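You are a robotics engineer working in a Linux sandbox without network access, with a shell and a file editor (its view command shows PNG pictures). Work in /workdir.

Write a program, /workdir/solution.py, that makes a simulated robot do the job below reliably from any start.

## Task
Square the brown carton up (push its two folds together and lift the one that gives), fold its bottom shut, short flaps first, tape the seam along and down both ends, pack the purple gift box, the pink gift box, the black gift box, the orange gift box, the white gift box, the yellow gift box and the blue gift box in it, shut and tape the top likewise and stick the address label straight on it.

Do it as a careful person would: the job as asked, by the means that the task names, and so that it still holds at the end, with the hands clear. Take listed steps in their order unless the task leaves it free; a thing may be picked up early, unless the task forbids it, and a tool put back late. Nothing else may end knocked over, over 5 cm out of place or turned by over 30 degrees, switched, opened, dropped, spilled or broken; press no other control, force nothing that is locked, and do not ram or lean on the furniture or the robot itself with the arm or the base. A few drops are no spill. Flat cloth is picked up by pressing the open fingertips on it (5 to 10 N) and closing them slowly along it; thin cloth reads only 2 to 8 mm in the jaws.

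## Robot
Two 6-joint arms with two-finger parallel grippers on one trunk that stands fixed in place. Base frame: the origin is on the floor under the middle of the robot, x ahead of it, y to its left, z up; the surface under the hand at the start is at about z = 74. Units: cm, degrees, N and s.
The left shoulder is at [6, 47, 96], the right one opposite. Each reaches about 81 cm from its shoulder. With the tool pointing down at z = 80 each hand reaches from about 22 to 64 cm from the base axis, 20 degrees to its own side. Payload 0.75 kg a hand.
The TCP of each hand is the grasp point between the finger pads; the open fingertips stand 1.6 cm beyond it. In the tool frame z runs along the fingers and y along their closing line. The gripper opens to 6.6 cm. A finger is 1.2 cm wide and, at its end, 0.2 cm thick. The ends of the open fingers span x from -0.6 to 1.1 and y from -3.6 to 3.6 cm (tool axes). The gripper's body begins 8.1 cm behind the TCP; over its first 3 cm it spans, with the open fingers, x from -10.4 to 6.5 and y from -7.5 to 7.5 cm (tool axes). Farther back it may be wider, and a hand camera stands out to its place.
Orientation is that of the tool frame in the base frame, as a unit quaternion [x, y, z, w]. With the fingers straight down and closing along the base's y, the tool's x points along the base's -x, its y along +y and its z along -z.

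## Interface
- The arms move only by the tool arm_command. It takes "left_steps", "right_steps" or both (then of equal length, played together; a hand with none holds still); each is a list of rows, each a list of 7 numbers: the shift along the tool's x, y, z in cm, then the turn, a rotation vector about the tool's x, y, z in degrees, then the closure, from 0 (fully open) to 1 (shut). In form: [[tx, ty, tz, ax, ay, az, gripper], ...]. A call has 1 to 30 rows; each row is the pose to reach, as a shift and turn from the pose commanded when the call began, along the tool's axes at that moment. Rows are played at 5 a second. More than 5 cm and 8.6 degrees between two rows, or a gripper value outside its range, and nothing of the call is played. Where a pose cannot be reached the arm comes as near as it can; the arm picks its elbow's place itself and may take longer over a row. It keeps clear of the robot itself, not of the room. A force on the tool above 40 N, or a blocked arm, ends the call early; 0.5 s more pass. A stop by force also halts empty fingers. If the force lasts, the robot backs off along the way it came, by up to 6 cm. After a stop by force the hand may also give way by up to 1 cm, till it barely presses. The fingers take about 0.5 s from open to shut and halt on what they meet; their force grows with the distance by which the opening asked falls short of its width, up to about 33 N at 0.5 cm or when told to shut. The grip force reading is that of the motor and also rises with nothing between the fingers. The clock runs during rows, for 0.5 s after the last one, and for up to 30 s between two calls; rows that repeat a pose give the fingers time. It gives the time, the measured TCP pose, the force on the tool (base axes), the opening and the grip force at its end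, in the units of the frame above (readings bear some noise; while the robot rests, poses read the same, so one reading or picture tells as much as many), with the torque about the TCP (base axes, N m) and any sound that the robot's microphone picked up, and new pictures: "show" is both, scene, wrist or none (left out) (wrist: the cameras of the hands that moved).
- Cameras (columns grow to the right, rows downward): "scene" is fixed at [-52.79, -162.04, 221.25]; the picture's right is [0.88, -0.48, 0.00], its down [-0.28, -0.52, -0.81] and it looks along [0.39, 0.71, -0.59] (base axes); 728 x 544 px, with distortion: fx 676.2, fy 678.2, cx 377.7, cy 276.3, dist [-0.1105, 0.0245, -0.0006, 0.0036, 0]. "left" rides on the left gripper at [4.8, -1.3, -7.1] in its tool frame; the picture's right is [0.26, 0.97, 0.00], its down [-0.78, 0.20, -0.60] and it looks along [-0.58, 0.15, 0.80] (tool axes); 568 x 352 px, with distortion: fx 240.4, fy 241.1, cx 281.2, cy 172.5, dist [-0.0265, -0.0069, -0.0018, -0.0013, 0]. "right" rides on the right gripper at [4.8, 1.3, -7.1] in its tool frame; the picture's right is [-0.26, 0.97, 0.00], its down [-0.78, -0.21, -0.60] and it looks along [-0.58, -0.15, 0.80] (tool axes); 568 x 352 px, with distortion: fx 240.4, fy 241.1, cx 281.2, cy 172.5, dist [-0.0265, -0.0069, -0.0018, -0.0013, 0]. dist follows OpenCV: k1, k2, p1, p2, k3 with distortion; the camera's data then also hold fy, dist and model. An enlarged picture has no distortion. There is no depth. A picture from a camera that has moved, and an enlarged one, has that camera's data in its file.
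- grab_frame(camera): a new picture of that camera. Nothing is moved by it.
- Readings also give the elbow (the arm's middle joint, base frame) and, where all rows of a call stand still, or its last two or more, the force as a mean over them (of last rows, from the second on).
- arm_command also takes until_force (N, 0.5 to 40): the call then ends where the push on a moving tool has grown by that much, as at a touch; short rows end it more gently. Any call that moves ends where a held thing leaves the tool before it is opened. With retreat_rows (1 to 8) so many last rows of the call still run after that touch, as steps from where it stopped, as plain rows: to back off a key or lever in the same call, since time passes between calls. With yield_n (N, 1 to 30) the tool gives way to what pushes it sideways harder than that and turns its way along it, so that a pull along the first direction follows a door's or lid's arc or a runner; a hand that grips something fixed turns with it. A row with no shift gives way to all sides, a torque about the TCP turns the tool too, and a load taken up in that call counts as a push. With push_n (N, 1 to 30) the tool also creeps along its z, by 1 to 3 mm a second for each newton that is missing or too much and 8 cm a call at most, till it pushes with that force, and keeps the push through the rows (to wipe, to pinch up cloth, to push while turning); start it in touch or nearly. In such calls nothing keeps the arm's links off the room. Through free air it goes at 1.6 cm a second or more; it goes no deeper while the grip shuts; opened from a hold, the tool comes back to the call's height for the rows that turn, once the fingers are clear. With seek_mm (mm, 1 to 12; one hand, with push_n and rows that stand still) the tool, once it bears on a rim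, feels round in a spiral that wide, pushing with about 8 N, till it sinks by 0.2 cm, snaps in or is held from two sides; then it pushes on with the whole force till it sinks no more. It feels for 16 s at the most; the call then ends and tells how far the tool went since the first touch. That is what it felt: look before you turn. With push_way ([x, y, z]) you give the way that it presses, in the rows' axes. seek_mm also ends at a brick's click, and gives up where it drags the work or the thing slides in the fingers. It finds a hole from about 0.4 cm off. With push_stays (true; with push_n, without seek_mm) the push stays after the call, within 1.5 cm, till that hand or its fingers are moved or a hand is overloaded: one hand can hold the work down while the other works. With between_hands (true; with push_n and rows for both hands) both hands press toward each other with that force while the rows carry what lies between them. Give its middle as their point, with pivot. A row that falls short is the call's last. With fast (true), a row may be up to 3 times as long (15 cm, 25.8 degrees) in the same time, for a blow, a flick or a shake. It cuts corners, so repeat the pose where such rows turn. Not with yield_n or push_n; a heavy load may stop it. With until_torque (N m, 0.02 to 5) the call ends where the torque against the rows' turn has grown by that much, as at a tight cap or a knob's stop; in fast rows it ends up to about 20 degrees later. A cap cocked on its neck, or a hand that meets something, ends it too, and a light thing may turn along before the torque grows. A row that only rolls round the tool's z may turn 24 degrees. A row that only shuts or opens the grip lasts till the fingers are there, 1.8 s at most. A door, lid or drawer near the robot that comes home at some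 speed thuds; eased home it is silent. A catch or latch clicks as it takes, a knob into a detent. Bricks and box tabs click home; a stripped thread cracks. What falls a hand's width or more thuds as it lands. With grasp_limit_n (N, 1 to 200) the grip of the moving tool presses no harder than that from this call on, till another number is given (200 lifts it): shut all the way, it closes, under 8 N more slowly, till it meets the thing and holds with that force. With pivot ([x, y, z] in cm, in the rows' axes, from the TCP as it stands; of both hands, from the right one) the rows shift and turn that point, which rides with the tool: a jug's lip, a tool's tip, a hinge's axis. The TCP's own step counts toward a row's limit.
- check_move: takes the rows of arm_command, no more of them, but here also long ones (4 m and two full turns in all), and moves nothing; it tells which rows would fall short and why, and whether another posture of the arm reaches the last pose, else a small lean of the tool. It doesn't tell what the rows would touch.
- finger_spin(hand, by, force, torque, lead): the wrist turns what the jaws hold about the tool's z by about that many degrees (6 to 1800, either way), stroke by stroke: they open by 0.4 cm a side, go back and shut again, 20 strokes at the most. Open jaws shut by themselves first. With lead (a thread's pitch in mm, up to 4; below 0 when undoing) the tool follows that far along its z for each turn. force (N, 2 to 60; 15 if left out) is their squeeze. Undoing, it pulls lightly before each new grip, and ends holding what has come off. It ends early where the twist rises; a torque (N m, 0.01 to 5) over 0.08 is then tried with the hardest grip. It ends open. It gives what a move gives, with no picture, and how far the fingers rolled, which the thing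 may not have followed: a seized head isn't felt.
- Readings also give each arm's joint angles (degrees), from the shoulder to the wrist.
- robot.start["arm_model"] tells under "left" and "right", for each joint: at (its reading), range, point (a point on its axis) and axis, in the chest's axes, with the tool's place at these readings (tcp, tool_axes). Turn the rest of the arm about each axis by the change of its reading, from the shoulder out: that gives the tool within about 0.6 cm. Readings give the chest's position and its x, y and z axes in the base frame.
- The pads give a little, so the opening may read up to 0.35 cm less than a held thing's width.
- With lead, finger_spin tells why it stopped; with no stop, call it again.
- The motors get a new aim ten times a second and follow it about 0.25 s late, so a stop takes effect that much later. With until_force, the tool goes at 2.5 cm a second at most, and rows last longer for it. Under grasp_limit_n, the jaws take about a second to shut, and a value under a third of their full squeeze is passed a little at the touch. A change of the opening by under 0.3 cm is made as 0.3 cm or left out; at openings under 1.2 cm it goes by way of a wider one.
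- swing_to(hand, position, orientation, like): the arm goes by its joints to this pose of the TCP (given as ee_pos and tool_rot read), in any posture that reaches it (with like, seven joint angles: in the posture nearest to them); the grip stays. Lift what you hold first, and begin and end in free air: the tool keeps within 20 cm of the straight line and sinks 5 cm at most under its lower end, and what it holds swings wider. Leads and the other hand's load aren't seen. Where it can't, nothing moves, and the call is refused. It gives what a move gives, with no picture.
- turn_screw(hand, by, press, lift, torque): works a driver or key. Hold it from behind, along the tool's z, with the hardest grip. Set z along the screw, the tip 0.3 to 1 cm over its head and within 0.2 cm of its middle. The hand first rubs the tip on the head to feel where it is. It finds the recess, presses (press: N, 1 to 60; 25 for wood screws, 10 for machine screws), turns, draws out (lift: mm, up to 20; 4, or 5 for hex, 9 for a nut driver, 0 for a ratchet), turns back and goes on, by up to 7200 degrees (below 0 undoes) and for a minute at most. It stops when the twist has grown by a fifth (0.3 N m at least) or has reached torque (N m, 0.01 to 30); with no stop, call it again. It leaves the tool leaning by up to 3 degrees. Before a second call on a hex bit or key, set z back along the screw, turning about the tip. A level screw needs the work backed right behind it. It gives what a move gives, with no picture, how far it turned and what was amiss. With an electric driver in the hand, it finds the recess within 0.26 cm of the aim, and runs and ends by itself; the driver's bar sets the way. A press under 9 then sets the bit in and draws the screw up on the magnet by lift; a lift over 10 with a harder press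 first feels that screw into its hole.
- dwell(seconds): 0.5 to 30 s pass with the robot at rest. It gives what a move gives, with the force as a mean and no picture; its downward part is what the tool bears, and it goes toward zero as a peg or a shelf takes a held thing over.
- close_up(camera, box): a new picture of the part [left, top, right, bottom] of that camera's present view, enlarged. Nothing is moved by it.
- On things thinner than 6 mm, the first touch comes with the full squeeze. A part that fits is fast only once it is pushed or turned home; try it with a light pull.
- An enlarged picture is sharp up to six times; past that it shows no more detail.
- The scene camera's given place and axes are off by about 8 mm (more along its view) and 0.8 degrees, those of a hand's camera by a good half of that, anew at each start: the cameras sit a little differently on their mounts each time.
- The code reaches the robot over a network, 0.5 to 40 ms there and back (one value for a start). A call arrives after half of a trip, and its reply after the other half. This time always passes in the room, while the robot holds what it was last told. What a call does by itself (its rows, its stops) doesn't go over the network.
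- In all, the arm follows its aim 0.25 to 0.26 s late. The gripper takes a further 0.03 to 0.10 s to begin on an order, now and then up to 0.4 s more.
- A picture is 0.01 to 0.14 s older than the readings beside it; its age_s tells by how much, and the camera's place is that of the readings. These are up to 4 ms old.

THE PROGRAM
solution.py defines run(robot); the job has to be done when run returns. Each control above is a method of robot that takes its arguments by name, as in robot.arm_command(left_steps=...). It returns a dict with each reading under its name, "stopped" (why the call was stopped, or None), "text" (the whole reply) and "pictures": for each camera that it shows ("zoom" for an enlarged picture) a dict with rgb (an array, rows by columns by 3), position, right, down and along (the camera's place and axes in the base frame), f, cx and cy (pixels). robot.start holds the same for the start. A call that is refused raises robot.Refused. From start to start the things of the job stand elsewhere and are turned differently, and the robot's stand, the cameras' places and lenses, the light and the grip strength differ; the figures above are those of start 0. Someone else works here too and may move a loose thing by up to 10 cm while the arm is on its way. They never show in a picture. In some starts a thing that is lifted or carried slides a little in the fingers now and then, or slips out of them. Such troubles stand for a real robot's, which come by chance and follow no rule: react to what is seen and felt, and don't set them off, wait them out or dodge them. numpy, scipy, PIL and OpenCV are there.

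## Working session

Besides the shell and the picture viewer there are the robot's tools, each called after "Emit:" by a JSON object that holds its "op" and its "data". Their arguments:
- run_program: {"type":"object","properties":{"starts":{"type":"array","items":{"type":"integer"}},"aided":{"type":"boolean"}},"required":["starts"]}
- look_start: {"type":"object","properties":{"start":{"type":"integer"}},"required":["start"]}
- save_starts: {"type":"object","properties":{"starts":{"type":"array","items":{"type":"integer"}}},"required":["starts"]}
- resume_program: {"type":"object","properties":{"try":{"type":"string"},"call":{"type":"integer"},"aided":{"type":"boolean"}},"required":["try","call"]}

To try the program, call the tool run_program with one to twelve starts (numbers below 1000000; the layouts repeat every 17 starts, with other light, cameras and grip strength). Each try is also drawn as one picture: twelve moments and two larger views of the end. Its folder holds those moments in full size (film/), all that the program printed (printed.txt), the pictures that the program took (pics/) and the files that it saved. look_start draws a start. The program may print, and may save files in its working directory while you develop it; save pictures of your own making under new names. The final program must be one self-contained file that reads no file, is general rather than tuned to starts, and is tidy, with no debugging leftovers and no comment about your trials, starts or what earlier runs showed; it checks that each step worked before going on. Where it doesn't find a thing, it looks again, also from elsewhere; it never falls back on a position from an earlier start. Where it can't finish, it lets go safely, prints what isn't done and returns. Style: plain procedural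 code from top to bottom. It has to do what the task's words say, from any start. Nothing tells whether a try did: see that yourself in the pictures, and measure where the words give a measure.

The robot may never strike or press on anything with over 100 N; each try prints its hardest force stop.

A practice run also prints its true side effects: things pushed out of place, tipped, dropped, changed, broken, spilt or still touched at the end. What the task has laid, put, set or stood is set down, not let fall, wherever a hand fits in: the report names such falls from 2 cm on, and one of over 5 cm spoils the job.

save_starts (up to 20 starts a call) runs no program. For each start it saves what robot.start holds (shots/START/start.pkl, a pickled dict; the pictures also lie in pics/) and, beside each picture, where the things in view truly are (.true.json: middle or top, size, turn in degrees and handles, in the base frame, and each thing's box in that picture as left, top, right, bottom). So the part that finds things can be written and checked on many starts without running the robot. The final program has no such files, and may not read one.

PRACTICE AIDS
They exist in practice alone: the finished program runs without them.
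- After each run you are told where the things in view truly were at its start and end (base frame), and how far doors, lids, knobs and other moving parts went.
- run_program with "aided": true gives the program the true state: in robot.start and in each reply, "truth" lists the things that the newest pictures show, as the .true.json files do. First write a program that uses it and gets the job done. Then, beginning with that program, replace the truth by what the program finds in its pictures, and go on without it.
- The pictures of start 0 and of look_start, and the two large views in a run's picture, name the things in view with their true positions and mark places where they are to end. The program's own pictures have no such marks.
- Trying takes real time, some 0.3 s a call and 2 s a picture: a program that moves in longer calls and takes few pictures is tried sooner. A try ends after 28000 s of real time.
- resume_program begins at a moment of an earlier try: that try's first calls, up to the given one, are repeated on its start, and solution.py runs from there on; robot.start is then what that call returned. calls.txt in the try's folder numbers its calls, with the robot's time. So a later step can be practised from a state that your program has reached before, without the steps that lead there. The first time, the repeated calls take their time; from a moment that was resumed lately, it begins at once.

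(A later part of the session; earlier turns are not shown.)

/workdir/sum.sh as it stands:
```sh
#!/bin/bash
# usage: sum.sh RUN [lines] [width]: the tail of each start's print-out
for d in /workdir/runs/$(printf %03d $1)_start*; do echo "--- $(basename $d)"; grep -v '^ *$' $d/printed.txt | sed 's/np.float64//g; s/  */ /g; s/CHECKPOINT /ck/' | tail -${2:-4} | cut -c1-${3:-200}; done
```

```bash
cd /workdir; cat src/label.py src/main.py src/dev.py
```

```text
# ---------------------------------------------------------------- the label

# Its frame: at the end that the feeder offers, with x along it.
LABEL, NIP, LABEL_Y = vec(11.4, 7.6), 1.5, 3.7


def label_solids(L, bends):
    """The label in thirds, each bent down from the one before."""
    solids = []
    for bend in bends:
        L = L @ pose((0, 0, 0), rot_y(bend))
        solids.append(block(L, (0, -LABEL[1] / 2, 0), (LABEL[0] / 3, LABEL[1] / 2, 0.02)))
        L = L @ pose((LABEL[0] / 3, 0, 0))
    return solids


def label_grip(pitch, slant, flip):
    return put(TIP, (NIP, 0, 0), tool_axes(rot_z(slant) @ lean(X, 90 - pitch), flip * UP))


def peeling_way(G):
    L = flat_pose(*PLACES["feeder"]) @ pose((0, -8.3, 7.5), rot_z(90))
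    back = shifted(L @ G, -4 * unit((L @ G)[:3, 2] * (1, 1, 0)))
    return [shifted(back, 5 * UP), back, L @ G, L @ pose((-6, 0, 1)) @ G, L @ pose((-10.5, 0, 4)) @ G, L @ pose((-9, 0, 12)) @ G]


def laying_way(G):
    """The label's far end lands first, and the fingers come down on an arc about it."""
    reach = LABEL[0] - NIP
    places = [vec(LABEL[0] / 2 - NIP - reach * np.cos(angle), LABEL_Y, TOP + reach * np.sin(angle)) for angle in np.radians((42, 32, 24, 16, 9, 5))]
    return [carton_now() @ pose(place) @ G for place in [places[0] + 3 * UP] + places]


def held_label(style):
    """The left tool's pose on the label as the cameras show it, or None if the hand holds none."""
    L = at("left") @ inv(label_grip(0, *style[1:]))
    slid = lambda x: pose((x[0], x[1], 0), rot_z(x[2]))
    model = lambda x: label_solids(L @ slid(x) @ pose(x[5] * UP, rot_x(x[6])), (x[3], x[4], x[4] / 2))
    middle, views = apply(L, (5.7, 0, -1)), []
    for bearing, tilt in ((0, 25), (-40, 35), (40, 45)):
        views += [peek("right", middle, bearing, tilt, distance=24), zoom(middle, 14)]
        fits = [fit_edges(views, model, (0, 0, yaw, 0, 12, 0, 0), (0.7, 0.7, 6, 3, 8, 0.4, 3), (16, 10, 6, 4, 3, 2)) for yaw in (0, -10, 10)]
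        numbers, _, share = max(fits, key=lambda fit: fit[2])
        print("label", numbers.round(1), round(share, 2))
        if share > 0.35:
            return inv(slid(numbers[:3] * (1, 1, abs(numbers[2]) > 3))) @ label_grip(*style)
    return None


def take_label():
    """Peels the label off the feeder and brings it over the carton. Gives the left tool's pose on it."""
    styles = [(pitch, slant, flip) for slant in (0, -20, 20, -35, 35) for pitch in (22, 30, 40) for flip in (1, -1)]
    for attempt in range(5):
        fingers("left", 0.6)
        stand_aside("right", carton_now()[None, :3, 3])
        fitting = [style for style in styles if rate("left", [laying_way(label_grip(*style))], SHELL)[0] > 0.3] or styles
        merit, number, _, q = rate("left", [peeling_way(label_grip(*style)) for style in fitting], ["feeder"], reach=8, gap=1.0)
        if merit < -0.3:
            break
        G = label_grip(*fitting[number])
        travel("left", q)
        if find_again("left", "feeder", [look("left"), zoom(vec(*PLACES["feeder"][:2], TABLE + 6), 14)]) > 2.0:
            continue
        move(left=peeling_way(G)[1])
        move(left=peeling_way(G)[2], cm=1.0)
        fingers("left", 1.0, 5, grasp_limit_n=200)
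        move(left=peeling_way(G)[3:], cm=1.2)
        STATE["left"]["held"] = np.array([(*apply(inv(G), (x, y, -0.55 * x)), 2.0) for x in (4, 9) for y in (-2.5, 2.5)])
        travel("left", choose("left", [laying_way(G)], SHELL)[1])
        G = held_label(fitting[number])
        STATE["left"]["held"] = np.zeros((0, 4))
        if G is not None:
            return G
    raise Trouble("could not peel the label off")


def dab(axes, x, y, depth=0.8):
    """The way of the shut right hand onto a place of the label."""
    return [carton_now() @ put(TIP, (x, LABEL_Y + y, TOP + z), axes) for z in (3, 1, -depth)]


def press_label(axes, places):
    for x, y in places:
        way = dab(axes, x, y)
        move(right=way[:2])
        move(right=way[2], cm=0.7, hold=2)
        move(right=way[0])


def label_lies():
    """Looks whether the label lies flat and straight on the carton's top."""
    views = inspect()
    C = carton_now() @ pose((0, LABEL_Y, TOP + 0.05), rot_z(180))
    model = lambda x: label_solids(C @ pose((x[0], x[1], 0), rot_z(x[2])) @ pose((-LABEL[0] / 2, 0, 0)), (0, 0, -x[3]))
    views.append(peek("left", C[:3, 3], 40, 45, distance=22))
    fits = [fit_edges(views, model, (x, y, 0, 0), (1, 1, 5, 10), (12, 8, 5, 3, 2)) for x in (0, -1.5, 1.5) for y in (0, -1.5, 1.5)]
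    numbers, _, share = max(fits, key=lambda fit: fit[2])
    print("lies", numbers.round(1), round(share, 2))
    return share > 0.35 and abs(numbers[2]) < 10 and numbers[3] < 11


def stick_label():
    """Lays the label on the far half of the top, has the right hand keep it there while the left lets go, and presses it on."""
    G = take_label()
    move(left=laying_way(G), cm=0.7)
    fingers("right", 1.0)
    options = [tool_axes(lean(unit(Y - 0.4 * X), slope), flip * X) for slope in (25, 35, 45) for flip in (1, -1)]
    ways = [[shifted(dab(axes, 3.8, 0)[0], 3 * UP)] + dab(axes, 3.8, 2.6) + dab(axes, 0, 0) for axes in options]
    axes = carton_now()[:3, :3].T @ set_out("right", ways, SHELL)[0][:3, :3]
    press_label(axes, [(3.8, 0)])
    move(right=dab(axes, 0, 0), cm=0.8)
    fingers("left", 0.85)
    move(left=[shifted(goal("left"), rise * UP - back * inward("lefthand")) for back, rise in ((3.5, 0.7), (12, 9))], cm=1.0)
    move(right=dab(axes, 0, 0)[0])
    for attempt in range(2):
        press_label(axes, [(x, y) for x in (-3.8, 0, 3.8) for y in (0, -2.6, 2.6)])
        move(right=shifted(goal("right"), 6 * UP))
        if label_lies():
            return
        set_out("right", [dab(axes, 0, 0)[:1]])
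    raise Trouble("the label does not lie flat and straight")


# ---------------------------------------------------------------- the job

STEPS = (("find the things", survey), ("make room for the carton", lay_ready), ("square the carton up", square),
         ("stand it up", stand_up), ("fold its short bottom flaps", crease_short_flaps), ("fold its long bottom flaps", fold_long_flaps),
         ("tape its bottom", tape_shut), ("turn it over", tip_over), ("stand it on its bottom", stand_up),
         ("pack the gift boxes", pack_all), ("shut its top", fold_top_flaps), ("tape its top", tape_shut),
         ("stick the label on", stick_label))


def put_down(hand):
    """Sets down what the hand still holds, and opens it."""
    if hand == "right" and "gun" not in PLACES and "home" in GUN:
        return put_gun_back()
    if STATE[hand]["gift"]:
        name, K = STATE[hand]["gift"]
        PLACES[name] = vec(*at(hand)[:2, 3], 0)
        spot_ = free_spots(hand, name, [])[0]
        set_gift(hand, name, K, flat_pose(*spot_[:2], bearing_of(spot_ - SHOULDER[hand])), ways_down)
    let_go(hand, min(STATE[hand]["grip"], 0.5), 6.0 * (at(hand)[2, 3] < TABLE + 22))


def clear_away():
    """Leaves both hands empty and away from the work."""
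    for hand in HANDS:
        for action in (put_down, lambda hand: stand_aside(hand, workplace()[None] * (1, 1, 0) + TABLE * UP)):
            try:
                action(hand)
            except (Trouble, STATE["robot"].Refused) as trouble:
                print("While clearing the %s hand: %s" % (hand, trouble))


def run(robot):
    begin(robot)
    mount_cameras()
    furnish()
    for done, (_, step) in enumerate(STEPS):
        try:
            step()
        except (Trouble, robot.Refused) as trouble:
            print("Stopped: %s. Not done: %s." % (trouble, "; ".join(words for words, _ in STEPS[done:])))
            break
    clear_away()


import pickle, os, glob, copy
from PIL import Image
np.set_printoptions(precision=2, suppress=True, linewidth=200)
DEV = dict(n=0, log=[])
_call = call

def call(name, **arguments):
    reply = _call(name, **arguments)
    DEV["n"] += 1
    if reply.get("stopped") and name != "arm_command": print(DEV["n"], name, "stopped", reply["stopped"])
    if reply.get("truth"): DEV["truth"] = reply["truth"]
    return reply

_move = move
def move(*a, **k):
    ok = _move(*a, **k)
    r = STATE["reply"]
    for h in HANDS:
        if k.get(h) is not None and ok:
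            s = STATE[h]
            DEV["log"].append((h, s["q"], posture(h, s["aim"], s["q"])[0], posture(h, at(h), s["q"])[0], s["slack"], r[h + "_wrist_force"], r[h + "_ft_torque"], DEV["n"], s["load"]))
    return ok

def show(h, tag=""):
    r = STATE["reply"]; T = at(h); A = goal(h)
    print(DEV["n"], tag, h[0], "pos", T[:3, 3].round(1), "lag", lag(h).round(1), "rot", rotvec(T[:3, :3] @ A[:3, :3].T).round(1), "F", np.round(r[h + "_wrist_force"]), "w", r[h + "_grip_width"], "q", joints(h).round().astype(int))

def dproject(p, X):
    d = np.atleast_2d(X) - p["position"]
    z = d @ p["along"]
    x, y = d @ p["right"] / z, d @ p["down"] / z
    return np.column_stack([p["cx"] + p["f"] * x, p["cy"] + p.get("fy", p["f"]) * y])

def snap(cam, name=None, box=None):
    r = call("grab_frame", camera=cam) if box is None else call("close_up", camera=cam, box=[int(b) for b in box])
    p = next(iter(r["pictures"].values()))
    name = "%s%03d" % (name or cam[0], DEV["n"])
    Image.fromarray(p["rgb"]).save(name + ".png")
    pickle.dump(p | {"truth": r.get("truth"), "tools": {h: at(h) for h in HANDS}, "q": {h: motor_angles(h) for h in HANDS}, "w": {h: opening(h) for h in HANDS}, "slack": {h: STATE[h]["slack"] for h in HANDS}}, open(name + ".pkl", "wb"))
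    return p

def dzoom(X, radius=25):
    p = DEV.get("scene") or STATE["robot"].start["pictures"]["scene"]
    u, v = dproject(p, X)[0]
    r = radius * p["f"] / np.linalg.norm(X - p["position"])
    return snap("scene", "z", [max(0, u - r * 1.33), max(0, v - r), min(727, u + r * 1.33), min(543, v + r)])

def things():
    t = DEV.get("truth") or STATE["robot"].start["truth"]
    return t["things"] if isinstance(t, dict) else t

def truth(name):
    return next((x for x in things() if x["name"] == name), None)

def angles(X=None, radius=25):
    snap("scene") if X is None else dzoom(np.asarray(X, float), radius)
    short = lambda s: "".join(w[0] for w in s.replace("brown carton", "").replace("bottom", "B").replace("top", "T").replace("flap", "").replace("wall", "W").replace("red tape", "").split()) or "C"
    print("   ", DEV["n"], "; ".join("%s %s" % (short(x["name"]), "%d" % x["now"] if "now" in x else (x.get("centre", x.get("top")), x.get("yaw"), x.get("tilt"))) for x in sorted(things(), key=lambda x: x["name"]) if "carton" in x["name"] or "tape" in x["name"]))

_view_of = view_of
def view_of(picture, hand=None):
    v = _view_of(picture, hand)
    name = "%s%03d" % (hand[0] if hand else "S" if "dist" in picture and np.any(picture["dist"]) else "z", DEV["n"])
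    if "robot" in STATE and DEV.get("save", True):
        pickle.dump(picture | {"truth": DEV.get("truth"), "q": {h: motor_angles(h) for h in HANDS}, "w": {h: opening(h) for h in HANDS}, "cal": calib()}, open(name + ".pkl", "wb"))
        Image.fromarray(picture["rgb"]).save(name + ".png")
    v["file"] = name
    return v

def calib():
    return copy.deepcopy(dict(mount=MOUNT, shoulder=SHOULDER, offsets={h: STATE[h]["offsets"] for h in HANDS}, places=PLACES, room=ROOM, carton=CARTON, gun=GUN, held={h: STATE[h]["held"] for h in HANDS}))

def versus():
    """Found places against the truth."""
    T = {t["name"]: t for t in things()}; out = []
    for n, p in PLACES.items():
        t = next((t for k, t in T.items() if "yaw" in t and "centre" in t and (k == "brown carton" if n == "carton" else n + " gift" in k if n in GIFTS else k.endswith(n))), None)
        if t: out.append("%s %.1f %.1f %.0f" % (n[:3], p[0] - t["centre"][0], p[1] - t["centre"][1], wrap(p[2] - t["yaw"], 90 if n in GIFTS else 360)))
    print("   vs truth:", "; ".join(out))

def checkpoint(**extra):
    keep = {k: v for k, v in STATE.items() if k != "robot"}
    keep["reply"] = {k: v for k, v in keep["reply"].items() if k != "pictures"}
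    pickle.dump(dict(state=keep, n=DEV["n"], truth=DEV.get("truth"), scene=DEV.get("scene") or STATE["robot"].start["pictures"]["scene"], extra=extra, cal=calib()), open("ck%d.pkl" % DEV["n"], "wb"))
    print("CHECKPOINT", DEV["n"])

def resume(robot, run, n):
    c = pickle.load(open("/workdir/runs/%03d_start%s/ck%d.pkl" % (run, DEV.get("start") or os.getcwd().split("start")[-1], n), "rb"))
    if "state" in c: STATE.update(c["state"])
    else:
        STATE["reply"] = c["last"]
        for h in HANDS: STATE[h] = dict(q=c["q"][h], grip=c["grip"][h], load=None, slack=c["slack"][h], goal=c["goal"][h], aim=c["aim"][h])
    STATE["robot"] = robot
    for h in HANDS: STATE[h].setdefault("busy", False); STATE[h].setdefault("gift", None)
    if "cal" in c:
        for d, k in ((MOUNT, "mount"), (SHOULDER, "shoulder"), (PLACES, "places"), (ROOM, "room"), (CARTON, "carton"), (GUN, "gun")): d.update(c["cal"].get(k, {}))
    DEV.update(n=c["n"], scene=c["scene"], truth=c.get("truth"))
    return c["extra"]

def run(robot):
    try:
        trial(robot)
    except (Trouble, robot.Refused) as e:
        import traceback; print("TROUBLE", DEV["n"], e, [f.name for f in traceback.extract_tb(e.__traceback__)][2:]); checkpoint(); snap("scene"); clear_away()
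    pickle.dump(DEV["log"], open("log.pkl", "wb"))
    print(" " * 2500)

def state(tag=""):
    """The carton as believed, against the truth."""
    print(tag, "believed", CARTON["numbers"].round(1))
    angles(carton_now()[:3, 3], 28)

def start_or_resume(robot, run=None, n=None):
    if run: return resume(robot, run, n)
    begin(robot); mount_cameras(); furnish()
    STATE["scene"] = view_of(robot.start["pictures"]["scene"])
    survey(); GUN['home'] = PLACES['gun']; checkpoint()

if False:
    _roll = roll
    def roll(*places):
        for p in (places if DEV.get("slow") else [None]):
            _roll(*([p] if p else places)); C = inv(carton_now()); K0 = gun_in_tool(*GUN["seat"])
            print("  ", DEV["n"], "cmd", np.round(p or places[-1], 1), "read", (apply(C @ at("right") @ K0, ROLLER) - TOP * UP).round(1), "w", opening("right"), "left lag", (C[:3, :3] @ lag("left")).round(1))

def gifts_truth(names=GIFTS):
    C = inv(carton_now()); out = []
    for n in names:
        t = truth(n + " gift box")
        if t: out.append("%s %s y%d t%d" % (n[:3], apply(C, t["centre"]).round(1), wrap(t["yaw"] - CARTON["numbers"][2], 90), t.get("tilt", 0)))
    t = truth("brown carton inside")
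    print("   in C:", "; ".join(out), t and (apply(C, t["top"]).round(1), t["yaw"]))


NAMES = "lay_ready square stand_up crease_short_flaps fold_long_flaps tape_shut tip_over stand_up pack_all fold_top_flaps tape_shut stick_label".split()
def whole(robot, run=None, n=None, last=99):
    first = (start_or_resume(robot, run, n) or {}).get("step", 0)
    if not run: versus()
    for k, step in list(enumerate(NAMES))[first:last]:
        DEV["step"] = step
        globals()[step]()
        print("==", k, step, "t=%d" % STATE["reply"]["time_s"], end=" "); checkpoint(step=k + 1)
    if last == 99: clear_away()
    print("ALL DONE")
```

```bash
cd /workdir; cat src/gifts.py src/pack.py
```

```text
# ---------------------------------------------------------------- gift boxes

GIFT_SQUEEZE = 16
SLOPES = (0, -15, 15, -30, 30, -42, 42, -52)


def lying_about(but=()):
    """The solids of the things on the table, which may hide something."""
    return solids_at({name: place for name, place in PLACES.items() if name not in but}) + stand_solids()


def look_around(hand, point, reach, style):
    """Further views of a place: by this hand, and by the scene camera with the arms out of its way, as far as they are free."""
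    views = [peek(hand, point, *style, distance=33)]
    if in_carton(point, reach - 3):
        views += [peek(hand, carton_now()[:3, 3], style[0] + bearing, tilt, distance=36) for bearing, tilt in ((0, 3), (70, 18), (-70, 18))]
    for arm in HANDS:
        if reach > 15 and not STATE[arm]["busy"]:
            views.append(peek(arm, point, -style[0], 20, distance=40))
            stand_aside(arm, point + disc(12, 6))
    return views + [zoom(point, reach + 5)]


def gifts_near(views, name, reach, carton, fallen):
    """The places of the loose gift boxes around where this one was. After a fall it may lie on its side, or in the carton."""
    was, lies = PLACES[name][:2], {tuple(PLACES[name][3:])}
    loose = [gift for gift in GIFTS if gift in PLACES and np.hypot(*(PLACES[gift][:2] - was)) < reach + 3]
    lies |= {tuple(PLACES[gift][3:]) for gift in loose} | ({(), (1,)} if fallen else set())
    if fallen and in_carton(was, reach):
        lies |= {(tipped, 4 * BOARD + layer * GIFT[2]) for tipped in (0, 1) for layer in range(3)}
    packed = [gift for gift in GIFTS if gift not in PLACES and max(map(len, lies)) > 1]
    found = find_gifts(views, loose + packed, lying_about(but=loose) + carton, was, reach, sorted(lies))
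    return {gift: found[gift] for gift in loose if gift in found}


def find_again(hand, name, views, fallen=False):
    """Finds a thing where it was or near there; failing that it looks from elsewhere. Tells how far it has moved."""
    was, carton = PLACES[name][:2], sum((ROOM.get(part, []) for part in SHELL), [])
    for reach, style in ((2.0, None), (13, None), (15, (0, 10, 0)), (20, (70, 30, 60)), (70, (-70, 30, -60)))[2 * fallen:]:
        if style:
            views = views + look_around(hand, vec(*was, TABLE + 2), reach, style)
        if name in GIFTS:
            found = gifts_near(views, name, reach, carton, fallen or reach > 15)
        else:
            found = {name: find(views, name, lying_about(but=[name]) + carton, was, reach)}
        if found.get(name) is not None:
            for thing, place in found.items():
                note(thing, place)
            return np.hypot(*(PLACES[name][:2] - was))
    raise Trouble("the %s is not to be found" % title(name))


def title(name):
    return name + " gift box" if name in GIFTS else dict(gun="tape gun", feeder="label feeder").get(name, name)


def gift_grip(slope, quarter, twist=0.0):
    """The tool's pose on a gift box, in the box's frame; the hand leans by `slope` to the side of its camera."""
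    return put((0.25, 0, 0.8), (0, 0, GIFT[2] - 1.2), rot_z(90 * quarter + twist) @ rot_y(180 + slope))


def from_above(T, height):
    return [shifted(T, height * UP), T]


def grasp_ways(name, slope, twist=0):
    """The ways to a gift box, along the fingers, and up. A grip that is askew by `twist` turns the box on by as much before it rises."""
    x, y, yaw, *lie = PLACES[name]
    ways, depth = [], 8.0 * in_carton((x, y))
    for quarter, turned in [(quarter, turned) for quarter in range(4) for turned in (0, 180)[:1 + any(lie[:1])]]:
        T, last = (gift_pose(x, y, yaw + turned + more, *lie) @ gift_grip(slope, quarter, twist) for more in (0, twist))
        ways.append([shifted(T, UP - (6 + depth) * T[:3, 2]), shifted(T, 0.5 * UP - 2.5 * T[:3, 2]), T, last, shifted(last, 7 * UP - depth * T[:3, 2])])
    return ways


def held_gift(hand, expected):
    """The pose of the gift box in the tool's frame, as the hand's camera shows it; None if the hand holds none."""
    if not 3.2 < opening(hand) < 5.6:
        return None
    T, view = at(hand), look(hand)
    held = lambda x: pose((x[0], 0, x[1])) @ expected @ pose((0, 0, 0), turn(expected[1, :3], x[2]))
    numbers, _, share = fit_edges([view], lambda x: gift_at(T @ held(x)), (0, 0, 0), (0.6, 0.5, 6), (20, 12, 7, 4, 3))
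    return held(numbers) if share > 0.25 else expected


def close_on(hand, name, slope, twist=0):
    """Shuts the hand on a gift box, and gives its way; None if the box has been moved or is in the fingers' way."""
    fingers(hand, 0.0)
    set_out(hand, grasp_ways(name, slope, twist), [name], gap=0.8)
    if find_again(hand, name, [look(hand)]) > 2.0:
        return None
    way = min(grasp_ways(name, slope, twist), key=lambda way: np.linalg.norm(rotvec(goal(hand)[:3, :3].T @ way[0][:3, :3])))
    if move(**{hand: way[:3]}, cm=1.5) and lag(hand)[2] < 0.9:
        fingers(hand, 1.0, 5, grasp_limit_n=GIFT_SQUEEZE)
        return way
    move(**{hand: way[0]})
    find_again(hand, name, [], fallen=True)
    return None


def take_gift(hand, name, slope):
    """Picks the gift box up, and gives its pose in the tool's frame; None if it does not sit squarely in the fingers."""
    way = close_on(hand, name, slope)
    if way is None:
        return None
    if 3.2 < opening(hand) < 5.15:
        move(**{hand: way[4]})
        K = held_gift(hand, inv(gift_grip(slope, 0)))
        if K is not None:
            STATE[hand]["held"] = np.array([(*apply(K, (x, y, z)), 1.2) for x in (-1.5, 1.5) for y in (-1.5, 1.5) for z in (1.1, 2.7)])
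            STATE[hand]["gift"] = name, K
            del PLACES[name], ROOM[name]
            return K
    let_go(hand, 0.0)
    find_again(hand, name, [], fallen=True)
    return None


def turn_gift(hand, name, slope, twist):
    """Turns a gift box where it stands with a grip that is askew, which is too weak to carry it by."""
    way = close_on(hand, name, slope, twist)
    if way is not None:
        move(**{hand: shifted(way[3], 0.2 * UP)}, degrees=3)
        let_go(hand, 0.0)
        PLACES[name] = PLACES[name] + twist * (np.arange(len(PLACES[name])) == 2)
        find_again(hand, name, [look(hand)])


def let_go(hand, closure, rise=8.0):
    fingers(hand, closure)
    STATE[hand].update(held=np.zeros((0, 4)), load=None, gift=None)
    move(**{hand: shifted(goal(hand), rise * UP)}, cm=2.0)


def ways_down(hand, B):
    return [from_above(shifted(B, UP), 6)]


def setting_ways(hand, K, B, approach):
    """The tool's ways to set a gift box down at B, whichever side comes first; `approach` gives the box's, to 1 cm above."""
    return [[P @ pose((0, 0, 0), rot_z(90 * quarter)) @ inv(K) for P in way] for way in approach(hand, B) for quarter in range(4)]


def set_gift(hand, name, K, B, approach):
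    """Sets the held gift box down at this pose. Tells if it stayed in the hand till then; if not, it is looked for."""
    merit, number, way, q = rate(hand, setting_ways(hand, K, B, approach), reach=8, gap=0.8)
    if merit < -1.2:
        raise Trouble("the %s hand cannot set the %s down" % (hand, title(name)))
    STATE[hand]["halted"] = B
    travel(hand, q)
    seen = held_gift(hand, K)
    if seen is not None:
        way = [T @ K @ inv(seen) for T in way]
        if move(**{hand: way}, cm=1.5):
            T = shifted(way[-1], -lag(hand).clip(-0.5, 0.5) * (1, 1, 0))
            move(**{hand: shifted(T, -1.35 * UP)}, cm=0.6)
    kept = opening(hand) > 3.2
    let_go(hand, 0.1, 3.5)
    move(**{hand: [T for T in way[::-1] if T[2, 3] > goal(hand)[2, 3]]})
    if not kept:
        print("LOST", name)
        PLACES[name] = vec(*STATE[hand]["halted"][:2, 3], 0)
        find_again(hand, name, [], fallen=True)
    return kept


def free_spots(hand, name, busy):
    """Places on the table that are free and handy for this hand, the nearest first."""
    spots = PLAN[::8, ::8].reshape(-1, 3) + TABLE * UP
    room = ruler(blocks_but((name, "table")) + busy)(np.column_stack([spots + 6 * UP, np.full(len(spots), 3.0)])).min(0)
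    out = np.linalg.norm((spots - SHOULDER[hand])[:, :2], axis=1)
    good = (room > 4.5) & (spots[:, 0] > STATE["edge"] + 5) & (out > 26) & (out < 56) & (np.abs(spots[:, 1]) < 53)
    cost = np.linalg.norm(spots[:, :2] - PLACES[name][:2], axis=1) + 3 * np.maximum(out - 46, 0) - 3 * np.minimum(room, 7)
    return spots[good][np.argsort(cost[good])]


def hand_for(name):
    return HANDS[int(PLACES[name][1] < -0.8)]


def roomiest_grip(name):
    """The hand, the slope and the twist with the most room at this gift box. Slopes beyond the usual ones take a tipped box from above."""
    def merit(grip):
        hand, slope, twist = grip
        room = rate(hand, grasp_ways(name, slope, twist), (name, other(hand)), gap=0.8)[0]
        return min(room, 0.6 if slope in SLOPES else 0.2) - abs(slope) / 500

    hands, tipped = HANDS if in_carton(PLACES[name]) else [hand_for(name)], any(PLACES[name][3:4])
    for hand in hands:
        fingers(hand, 0.0)
    square_ = max(((hand, slope, 0) for hand in hands for slope in SLOPES + (75, 90, 105, -75, -90, -105) * tipped), key=merit)
    if tipped or merit(square_) > -0.1:
        return square_
    return max([square_] + [(hand, slope, twist) for hand in hands for slope in SLOPES for twist in (12, -12, 20, -20)], key=merit)


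def move_aside(name, busy):
    """Puts a gift box upright on a free and handy place, off these blocks. One that lies on its side where the hand
    has no room to lean is first brought out as it lies."""
    for attempt in range(7):
        hand, slope, twist = roomiest_grip(name)
        if rate(hand, grasp_ways(name, slope, twist), [name], gap=0.8)[0] < 0.5:
            stand_aside(other(hand), vec(*PLACES[name][:2], TABLE)[None])
        if twist:
            turn_gift(hand, name, slope, twist)
            continue
        lies = [(0,)] if slope in SLOPES else [(-45, 1), (-135, 1)]
        places = [vec(*spot_[:2], bearing_of(spot_ - SHOULDER[hand]) + yaw, *tipped) for spot_ in free_spots(hand, name, busy)[:40] for yaw, *tipped in lies]
        grips = [gift_pose(*place) @ gift_grip(slope if slope in SLOPES else min(SLOPES), quarter) for place in places for quarter in range(4)]
        room, number = rate(hand, [from_above(T, 7) for T in grips], [name])[:2]
        if room < 0:
            raise Trouble("there is no room for the %s" % title(name))
        K = take_gift(hand, name, slope)
        if K is not None and set_gift(hand, name, K, gift_pose(*places[number // 4]), ways_down):
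            note(name, places[number // 4])
            find_again(hand, name, [look(hand)])
            if len(PLACES[name]) == 3:
                return
    raise Trouble("could not move the %s" % title(name))


# ---------------------------------------------------------------- packing

# Places in the carton, and the layer. They leave room for the right short flap to swing down.
BERTHS = ((-4.6, 3.2, 0), (-4.6, -3.2, 0), (2.0, 3.2, 0), (2.0, -3.2, 0), (-5.5, 3.2, 1), (-5.5, -3.2, 1), (-0.2, 0.0, 1))
FLOOR = 3 * BOARD - HALF[2]


def splay_ways(flap):
    """A shut hand bends a long flap outward from inside."""
    ways = []
    for slope, slant, flip in [(slope, slant, flip) for slope in (8, 14) for slant in (0, 0.2, 0.35) for flip in (1, -1)]:
        axes = tool_axes(lean(inward(flap), slope) + slant * inward("lefthand"), flip * inward("lefthand"))
        way = [put(TIP, place, axes) for place in on_flap(flap, np.linspace(22, -85, 12), 6.5, -3.0, -1)]
        ways.append([shifted(way[0], 5 * UP)] + way + [shifted(way[-1], 13 * UP)])
    return ways


def splay_long_flaps():
    """Bends both long flaps outward at once, to make room for the hands."""
    for hand in HANDS:
        fingers(hand, 1.0)
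    left, right = set_out_both(dict(left=splay_ways("far"), right=splay_ways("near")), ("walls", "near", "far"), gap=0.8)
    move(left[1:-1], right[1:-1], cm=1.0)
    call("dwell", seconds=4)
    move(left[-1], right[-1])
    expect(near=-42, far=-42)
    inspect(near=(-70, 10), far=(-70, 10))


def ways_in(hand, B):
    """A gift box's ways from over the open carton to B. It leans toward the shoulder, and slides to the left at the last."""
    C = carton_now()
    axis, beside = np.cross(UP, SHOULDER[hand] - C[:3, 3]), B[:3, 3] + 1.5 * C[:3, 0]
    places = [C[:3, 3] + 14.5 * UP, vec(*(0.6 * beside + 0.4 * C[:3, 3])[:2], C[2, 3] + 6), beside + 4.8 * UP, beside + UP, B[:3, 3] + UP]
    return [[pose(place + 0.05 * tilt * UP, turn(axis, tilt) @ B[:3, :3]) for place, tilt in zip(places, (last + more, last + more / 3, last + more / 5, last, last))]
            for last in (0, 4, 8, 12) for more in (10, 22)]


def berth_pose(name):
    x, y, layer = BERTHS[GIFTS.index(name)]
    return carton_now() @ pose((x, y, FLOOR + layer * GIFT[2]))


def packing_grip(name):
    """The hand and the slope that suit both the gift box's place and its berth best, after their merit."""
    hand = hand_for(name)
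    fingers(hand, 0.2)
    stand_aside(other(hand), carton_now()[None, :3, 3])
    setting = lambda slope: rate(hand, setting_ways(hand, inv(gift_grip(slope, 0)), berth_pose(name), ways_in), reach=8, gap=0.8)[0]
    merits = [(min(rate(hand, grasp_ways(name, slope), [name], gap=0.8)[0], 0.5) + min(setting(slope), 0.3) - abs(slope) / 300, hand, slope) for slope in SLOPES[:5]]
    return max(merits)


def lies_in(hand, name):
    """Notes how the carton has shifted, and tells if the gift box shows in its berth; if not, it is looked for on the table."""
    for bearing, tilt in ((0, 5), (60, 20), (-60, 20)):
        views = glance(peek(hand, berth_pose(name)[:3, 3], bearing, tilt, distance=34))
        B = berth_pose(name)
        model = lambda x: gift_at(shifted(B, x[:3]) @ pose((0, 0, 0), rot_z(x[3])))
        numbers, _, share = max((fit_edges(views, model, (*shift, 0), (1, 1, 0.5, 8), (12, 8, 5, 3), others=blocks_but([name])) for shift in disc(1.5, 1.5)),
                                key=lambda fit: fit[2])
        print("packed", name, numbers.round(1), round(share, 2))
        if share > 0.35:
            ROOM.update({gift: gift_at(berth_pose(gift)) for gift in GIFTS if gift not in PLACES})
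            return True
    PLACES[name] = vec(*B[:2, 3], 0)
    find_again(hand, name, [], fallen=True)
    return False


def pack(name):
    for attempt in range(7):
        merit, hand, slope = packing_grip(name) if len(PLACES[name]) == 3 else (-1, None, None)
        if merit < 0:
            move_aside(name, [])
            merit, hand, slope = packing_grip(name)
        K = take_gift(hand, name, slope)
        if K is not None and set_gift(hand, name, K, berth_pose(name), ways_in) and lies_in(hand, name):
            return
    raise Trouble("could not pack the %s" % title(name))


def pack_all():
    splay_long_flaps()
    for name in GIFTS:
        pack(name)
    for name in GIFTS:
        del ROOM[name]
    inspect()
```

```bash
cd /workdir; ./sum.sh 113 14 220; ls runs/113_start101 | head -50
```

```text
--- 113_start100
glance [ 36.6 -3.3 -47.1 -1.6 90.4 89.1 97.9 104.7] 0.76
glance [ 36.6 -3.2 -47.4 -1.5 90.3 91.2 98. 102.9] 0.7
glance [ 36.6 -3.4 -46.9 -2. 84.8 93.6 98. 103. ] 0.62
gun [145.1 1.1 1.4 0.1 -0.3] 0.5 0.62
gun [145.8 1.1 1.4 -1.4 -4.5] 0.6 0.55
inspect [ 36.9 -3.9 -48.9 -2.5 87.5 87.6 98. 103.4] [(0.55)]
tape [0.56 0.55 0.62 0.56 0.56 0.55 0.54 0.54 0. 0. 0.45 0.44]
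tape [0.56 0.55 0.62 0.56 0.56 0.55 0.54 0.54 0.46 0.35 0.45 0.44]
== 10 tape_shut t=992 ck575
label [ 0.3 -0.4 1.7 1.4 9.8 0.2 0.4] 0.69
inspect [ 37.6 -3.1 -45.7 -2.6 87.4 88.3 98.1 103.1] [(0.57)]
lies [ 0.3 -0.5 0.9 5.2] 0.52
== 11 stick_label t=1074 ck635
ALL DONE
--- 113_start101
== 0 lay_ready t=116 ck64
stopped: stopped in row 8 (left hand): the force on the tool changed by as much as was asked; the commanded pose now lies on the row's line, as far along as the tool got
stopped: stopped in row 14 (right hand): the force on the tool changed by as much as was asked; the commanded pose now lies on the row's line, as far along as the tool got
stopped: stopped in row 2 (right hand): the force on the tool passed its limit at 40 N (the readings are from after the stop); the commanded pose is now the measured one
inspect [ 39.5 9. -107. -2.3 -0. 0.1 1.8 -0.8] [(0.72), (0.62), (0.64), (0.6)]
== 1 square t=173 ck94
inspect [ 36.7 -2.2 -50.1 4.6 0.7 -0.9 0.9 1.1] [(0.72), (0.15)]
== 2 stand_up t=205 ck111
inspect [ 36.7 -2.1 -51.4 2.3 -1.3 -1.5 106.8 107.4] [(0.7)]
== 3 crease_short_flaps t=236 ck124
== 4 fold_long_flaps t=258 ck133
stopped: stopped in row 14 (right hand): the held thing left the tool; the commanded pose is now the measured one
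TROUBLE 166 the tape gun is not to be found ['whole', 'tape_shut', 'tape_seam', 'take_gun', 'find_again']
ck166
--- 113_start102
glance [ 37.4 -3.1 -48.9 -1.7 89.4 88.6 97.7 104.8] 0.77
glance [ 37.4 -3. -49. -2.2 89.5 89. 98.3 101.8] 0.8
glance [ 37.4 -3.2 -49.1 -2.8 87.8 84.3 97.5 102.5] 0.62
gun [148.3 1. 1.4 0.9 0.7] 0.2 0.65
gun [150.1 1.2 1.2 -0.5 -1.1] 0.4 0.46
inspect [ 37.6 -3.5 -51.1 -1.9 92.4 89.4 98.2 102.3] [(0.72)]
tape [0.56 0.56 0.54 0.54 0.54 0.53 0.53 0.53 0.56 0. 0.42 0.36]
tape [0.56 0.56 0.54 0.54 0.54 0.53 0.53 0.53 0.56 0.35 0.42 0.36]
== 10 tape_shut t=926 ck527
label [-0. -0.1 1.9 2.9 10.8 -0.1 1.2] 0.75
inspect [ 40. -2.2 -47.7 -2. 93.6 90.4 98.6 101.5] [(0.64)]
lies [-0.4 0.4 -1.2 -4.9] 0.5
== 11 stick_label t=1006 ck586
ALL DONE
--- 113_start103
packed white [0. 0.2 0.1 0.2] 0.96
glance [ 37.2 -3.1 -48.6 -2.6 -44.7 -39.9 -0.3 -1.1] 0.72
packed yellow [0. 0.2 0.1 0. ] 0.88
glance [ 37.2 -3. -48.6 -2.7 -45. -41.2 -1.1 -1.4] 0.73
packed blue [-0.5 -0.2 -0.1 0.9] 0.72
inspect [ 37.2 -3. -48.7 -2.5 -45.3 -40.8 0.2 -1.2] [(0.77)]
== 8 pack_all t=710 ck424
glance [ 37.1 -3.2 -49.2 -2.6 -45.5 -39.4 99.2 103.5] 0.78
== 9 fold_top_flaps t=791 ck452
gun [136.3 0.7 1.2 -0.3 -0.2] 0.2 0.66
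TROUBLE 463 the right arm has no free way ['whole', 'tape_shut', 'tape_seam', 'tape_left_end', 'set_out', 'travel', 'route']
ck463
gun [136.3 0.7 1.2 -0.4 -0.2] 0.2 0.68
stopped: out of reach
--- 113_start104
ck43
 vs truth: fee 1.1 -0.1 -0; pur 1.1 -0.1 -0; pin 1.1 -0.1 -0; bla 1.0 -0.2 -1; ora 1.2 -0.1 -1; whi 0.8 -0.3 -0; yel 1.0 -0.4 -1; blu 0.9 -0.3 -1; car 1.0 -0.2 -1
== 0 lay_ready t=153 ck102
stopped: stopped in row 8 (left hand): the force on the tool changed by as much as was asked; the commanded pose now lies on the row's line, as far along as the tool got
stopped: stopped in row 2 (right hand): the force on the tool passed its limit at 40 N (the readings are from after the stop); the commanded pose is now the measured one
inspect [ 35.2 -0. -91.4 -4.2 -4.4 -0.9 1.4 -1. ] [(0.17), (0.17), (0.23), (0.16)]
inspect [ 33.8 -2.3 -90.5 75.5 15. 3.9 0.3 4.8] [(0.27), (0.23), (0.19), (0.4)]
stopped: stopped in row 8 (left hand): the force on the tool changed by as much as was asked; the commanded pose now lies on the row's line, as far along as the tool got
inspect [ 34.2 -4.6 -90.3 78.3 11. 11.9 -2.1 3.6] [(0.16), (0.17), (0.17), (0.34)]
inspect [ 43.1 -11.4 -95.2 39.3 18.3 0.5 -1.9 3.4] [(0.22), (0.19), (0.26), (0.2)]
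inspect [ 46.7 -0.7 -75.2 7.8 18.8 2.7 -2. 2.8] [(0.21), (0.17), (0.14), (0.21)]
TROUBLE 170 the carton is not as it should be ['whole', 'square', 'inspect']
ck170
--- 113_start111
glance [ 36.4 -2.9 -49.3 -2. 79.7 77.9 96.8 102.5] 0.69
glance [ 36.4 -2.9 -49.2 -1.7 88.5 86.9 97.7 100.8] 0.65
gun [136.4 0.9 1.3 0.6 -0.4] 0.2 0.7
gun [135.4 1.2 1.4 -1.3 -0.3] 0.2 0.63
inspect [ 36.8 -3.5 -50.3 -2.4 87.5 86.1 98.2 101.2] [(0.62)]
tape [0.55 0.55 0.56 0.55 0.56 0.55 0.54 0.54 0.01 0.34 0.37 0. ]
tape [0.55 0.55 0.56 0.55 0.56 0.55 0.54 0.54 0.01 0.34 0.37 0. ]
tape [0.55 0.55 0.56 0.55 0.56 0.55 0.54 0.55 0.01 0.34 0.59 0.57]
tape [0.55 0.55 0.56 0.55 0.56 0.55 0.54 0.55 0.01 0.34 0.59 0.57]
tape [0.55 0.55 0.56 0.55 0.56 0.55 0.54 0.55 0.01 0.34 0.59 0.57]
gun [139.6 0.8 1.2 0.6 0.3] 0.2 0.75
TROUBLE 577 the right arm has no free way ['whole', 'tape_shut', 'tape_seam', 'tape_left_end', 'set_out', 'travel', 'route']
ck577
gun [139.6 0.8 1.2 0.5 0.3] 0.2 0.73
--- 113_start113
== 0 lay_ready t=136 ck78
stopped: stopped in row 8 (left hand): the force on the tool changed by as much as was asked; the commanded pose now lies on the row's line, as far along as the tool got
inspect [ 37.9 6.5 -68.8 -4. 0.8 -0.4 -0.6 1.3] [(0.64), (0.52), (0.26), (0.65)]
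== 1 square t=195 ck110
inspect [ 36.5 -2.5 -50.1 1.1 -0.2 0.2 0.9 -1.2] [(0.71), (0.17)]
== 2 stand_up t=225 ck127
inspect [ 36.3 -2.3 -50.1 0.9 -1. -2. 97.4 99.7] [(0.67)]
== 3 crease_short_flaps t=257 ck141
== 4 fold_long_flaps t=280 ck150
gun [143. 0.8 1.2 0. -0. ] 8.0 1.0
163 swing_to stopped stopped (right hand): the held thing left the tool; the commanded pose is now the measured one
stopped: stopped (right hand): the held thing left the tool; the commanded pose is now the measured one
TROUBLE 187 the tape gun is not to be found ['whole', 'tape_shut', 'tape_seam', 'put_gun_back', 'find_again']
ck187
--- 113_start114
gun [141.6 0.9 1.1 -0.4 0.7] 0.8 0.62
glance [ 36.7 -2.4 -49.4 -1.9 90.3 88.7 97.8 105.7] 0.66
glance [ 36.7 -2.3 -49.4 -1.9 90.3 87.9 98.3 104.9] 0.66
glance [ 36.6 -2.5 -49.6 -2.2 88.3 86.5 97.6 104.8] 0.58
gun [141.5 1. 1. 0.5 0.2] 0.3 0.67
gun [139. 1.3 1.3 -0.1 -2.7] 0.5 0.68
inspect [ 36.6 -3. -51.1 -1.3 88.8 90.2 97.9 105.6] [(0.65)]
tape [0.55 0.55 0.55 0.56 0.56 0.56 0.55 0.56 0.31 0. 0.36 0. ]
tape [0.55 0.55 0.55 0.56 0.56 0.56 0.55 0.56 0.49 0.4 0.36 0. ]
tape [0.55 0.55 0.55 0.56 0.56 0.56 0.55 0.56 0.49 0.4 0.51 0.49]
== 10 tape_shut t=983 ck578
stopped: stopped in row 7 (left hand): the held thing left the tool; the commanded pose is now the measured one
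TROUBLE 590 the left arm has no free way ['whole', 'stick_label', 'take_label', 'travel', 'route']
ck590
S000.pkl
S000.png
S003.pkl
S003.png
calls.txt
ck111.pkl
ck124.pkl
ck133.pkl
ck166.pkl
ck42.pkl
ck64.pkl
ck94.pkl
film
film.png
l008.pkl
l008.png
l010.pkl
l010.png
l012.pkl
l012.png
l014.pkl
l014.png
l016.pkl
l016.png
l018.pkl
l018.png
l020.pkl
l020.png
l022.pkl
l022.png
l044.pkl
l044.png
l051.pkl
l051.png
l055.pkl
l055.png
l058.pkl
l058.png
l064.pkl
l064.png
l091.pkl
l091.png
l108.pkl
l108.png
l121.pkl
l121.png
log.pkl
pics
printed.txt
r025.pkl
```

```bash
cd /workdir; ls runs/113_start101 | grep -E '1[3-9][0-9]' | tr '\n' ' '; sed -n 130,170p runs/113_start101/calls.txt | cut -c1-150; ls runs/113_start101/film; cat w/mos.py
```

```text
ck133.pkl ck166.pkl r137.pkl r137.png r150.pkl r150.png r153.pkl r153.png r156.pkl r156.png r158.pkl r158.png r162.pkl r162.png r164.pkl r164.png s167.pkl s167.png z138.pkl z138.png z151.pkl z151.png z154.pkl z154.png z160.pkl z160.png z166.pkl z166.png 130 251.7 s arm_command
131 252.8 s swing_to
132 257.4 s arm_command
133 258.9 s arm_command
134 260.9 s arm_command
135 263.6 s swing_to
136 265.3 s swing_to
137 265.4 s grab_frame
138 265.5 s close_up
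139 267.8 s arm_command
140 269.8 s arm_command
141 273.5 s arm_command
142 274.3 s swing_to
143 275.1 s swing_to
144 277.2 s arm_command
145 278.9 s arm_command
146 280.4 s arm_command
147 281.8 s arm_command
148 282.9 s arm_command
149 284.4 s swing_to
150 284.4 s grab_frame
151 284.6 s close_up
152 287.2 s swing_to
153 287.3 s grab_frame
154 287.4 s close_up
155 289.6 s swing_to
156 289.7 s grab_frame
157 291.8 s swing_to
158 291.8 s grab_frame
159 293.1 s swing_to
160 293.1 s close_up
161 295.6 s swing_to
162 295.7 s grab_frame
163 297.8 s swing_to
164 297.8 s grab_frame
165 299.7 s swing_to
166 299.7 s close_up
167 301.7 s grab_frame
168 303.1 s arm_command
169 304.5 s arm_command
170 306.7 s swing_to
00_0s.png
01_17s.png
02_29s.png
03_60s.png
04_101s.png
05_122s.png
06_142s.png
07_183s.png
08_208s.png
09_249s.png
10_279s.png
11_309s.png
import sys
from PIL import Image, ImageDraw
args=sys.argv[1:]
cols=int(args[0]); scale=float(args[1]); files=args[2:]
ims=[Image.open(f).convert('RGB') for f in files]
w=max(i.size[0] for i in ims); h=max(i.size[1] for i in ims)
w,h=int(w*scale),int(h*scale)
rows=(len(ims)+cols-1)//cols
M=Image.new('RGB',(w*cols,h*rows))
for j,(i,f) in enumerate(zip(ims,files)):
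    i=i.resize((int(i.size[0]*scale),int(i.size[1]*scale)),Image.LANCZOS)
    ImageDraw.Draw(i).text((3,3),f.split('/')[-1][:-4],fill=(0,255,0))
    M.paste(i,((j%cols)*w,(j//cols)*h))
M.save('/workdir/w/m.png')
```

```bash
cd /workdir/runs/113_start101; python3 /workdir/w/mos.py 3 0.75 r137.png z138.png r150.png z151.png r153.png z154.png r156.png z160.png r162.png
```

```text
(no output)
```

View /workdir/w/m.png

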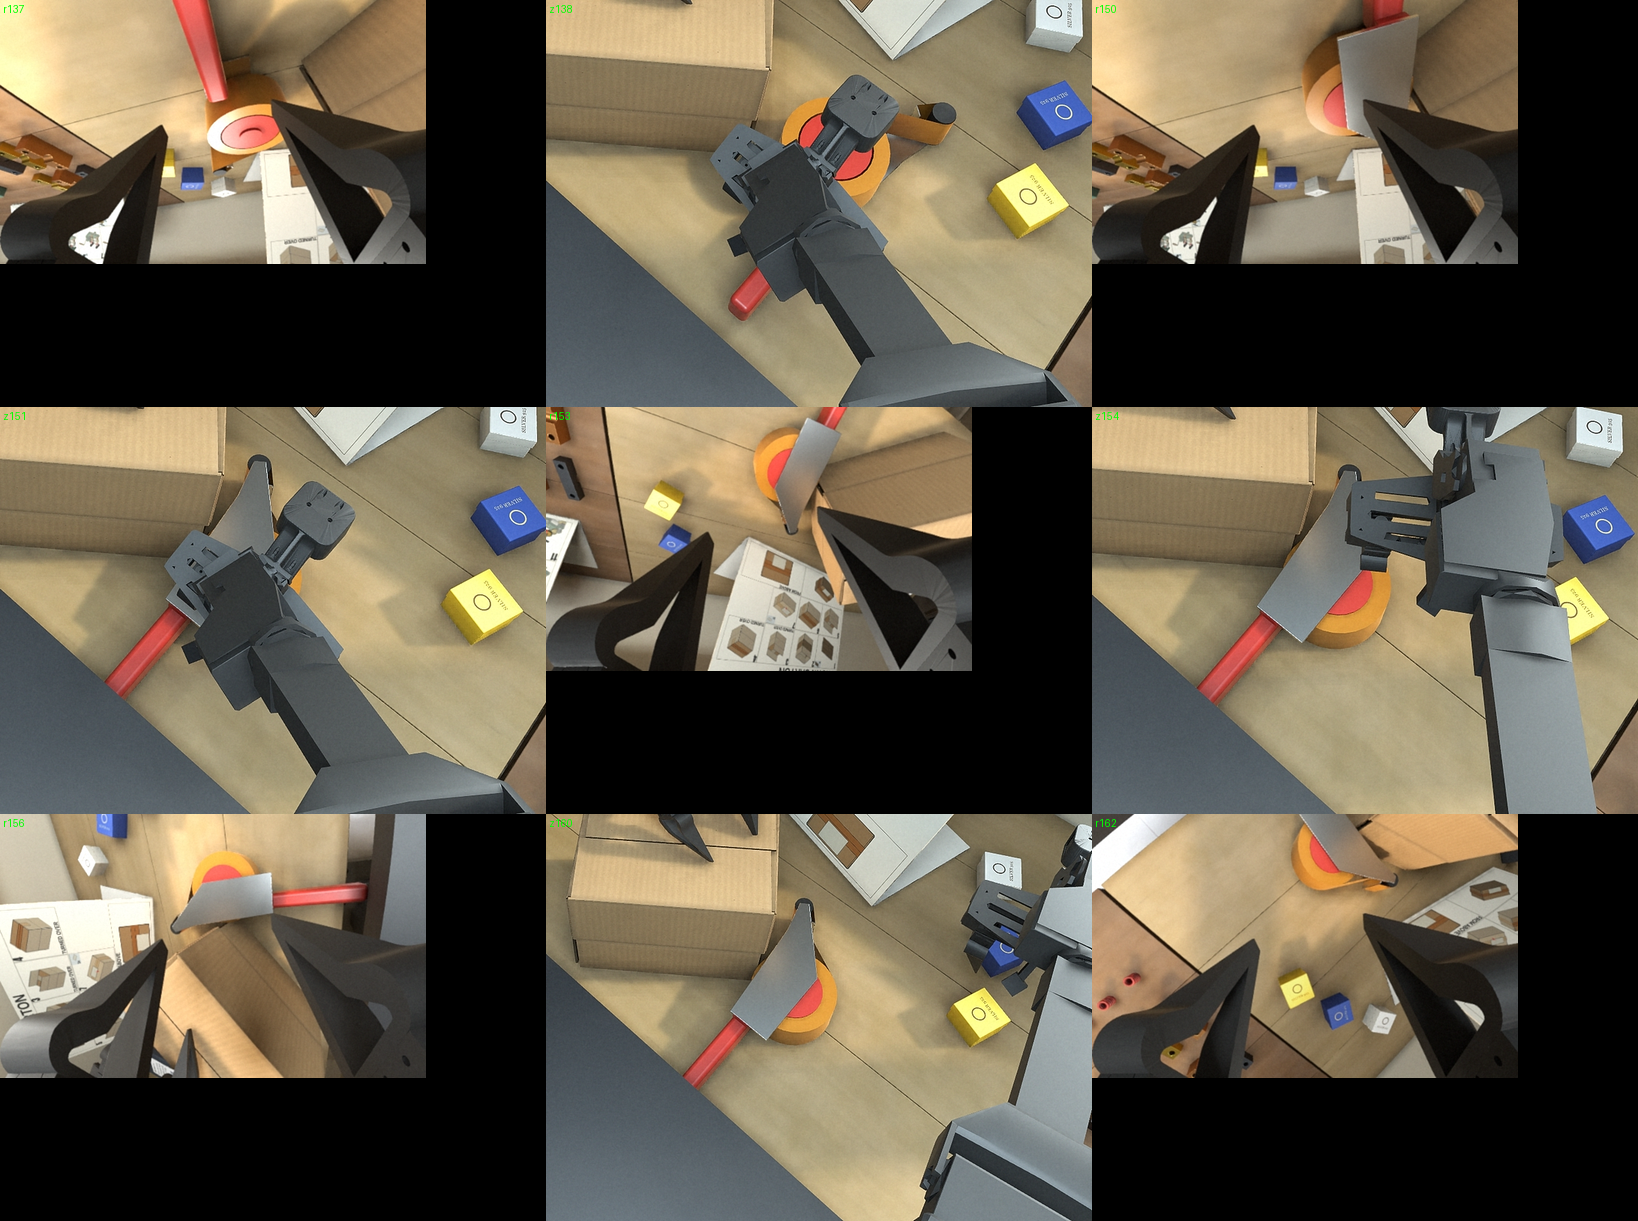

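```bash
cd /workdir/runs/113_start113; ls | grep -E '1[5-9][0-9].png' | tr '\n' ' '; sed -n 150,190p calls.txt | tr '\n' ';'; python3 /workdir/w/mos.py 3 0.75 $(ls *1[5-9][0-9].png | sort -k1.2 | head -12)
```

```text
l161.png r154.png r171.png r174.png r177.png r179.png r183.png r185.png s188.png z155.png z162.png z172.png z175.png z181.png z187.png 150 280.3 s arm_command;151 281.8 s arm_command;152 283.4 s swing_to;153 285.7 s swing_to;154 285.7 s grab_frame;155 285.8 s close_up;156 288.1 s arm_command;157 289.8 s arm_command;158 294.1 s arm_command;159 296.2 s arm_command;160 297.9 s arm_command;161 297.9 s grab_frame;162 298.1 s close_up;163 301.8 s swing_to;164 302.5 s swing_to;165 303.3 s swing_to;166 305.7 s swing_to;167 306.9 s swing_to;168 308.0 s swing_to;169 309.5 s arm_command;170 310.9 s arm_command;171 310.9 s grab_frame;172 311.1 s close_up;173 314.5 s swing_to;174 314.5 s grab_frame;175 314.7 s close_up;176 317.0 s swing_to;177 317.0 s grab_frame;178 319.2 s swing_to;179 319.2 s grab_frame;180 320.6 s swing_to;181 320.6 s close_up;182 323.1 s swing_to;183 323.1 s grab_frame;184 325.3 s swing_to;185 325.3 s grab_frame;186 327.8 s swing_to;187 327.9 s close_up;188 329.7 s grab_frame;189 331.1 s arm_command;190 332.4 s arm_command;
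```

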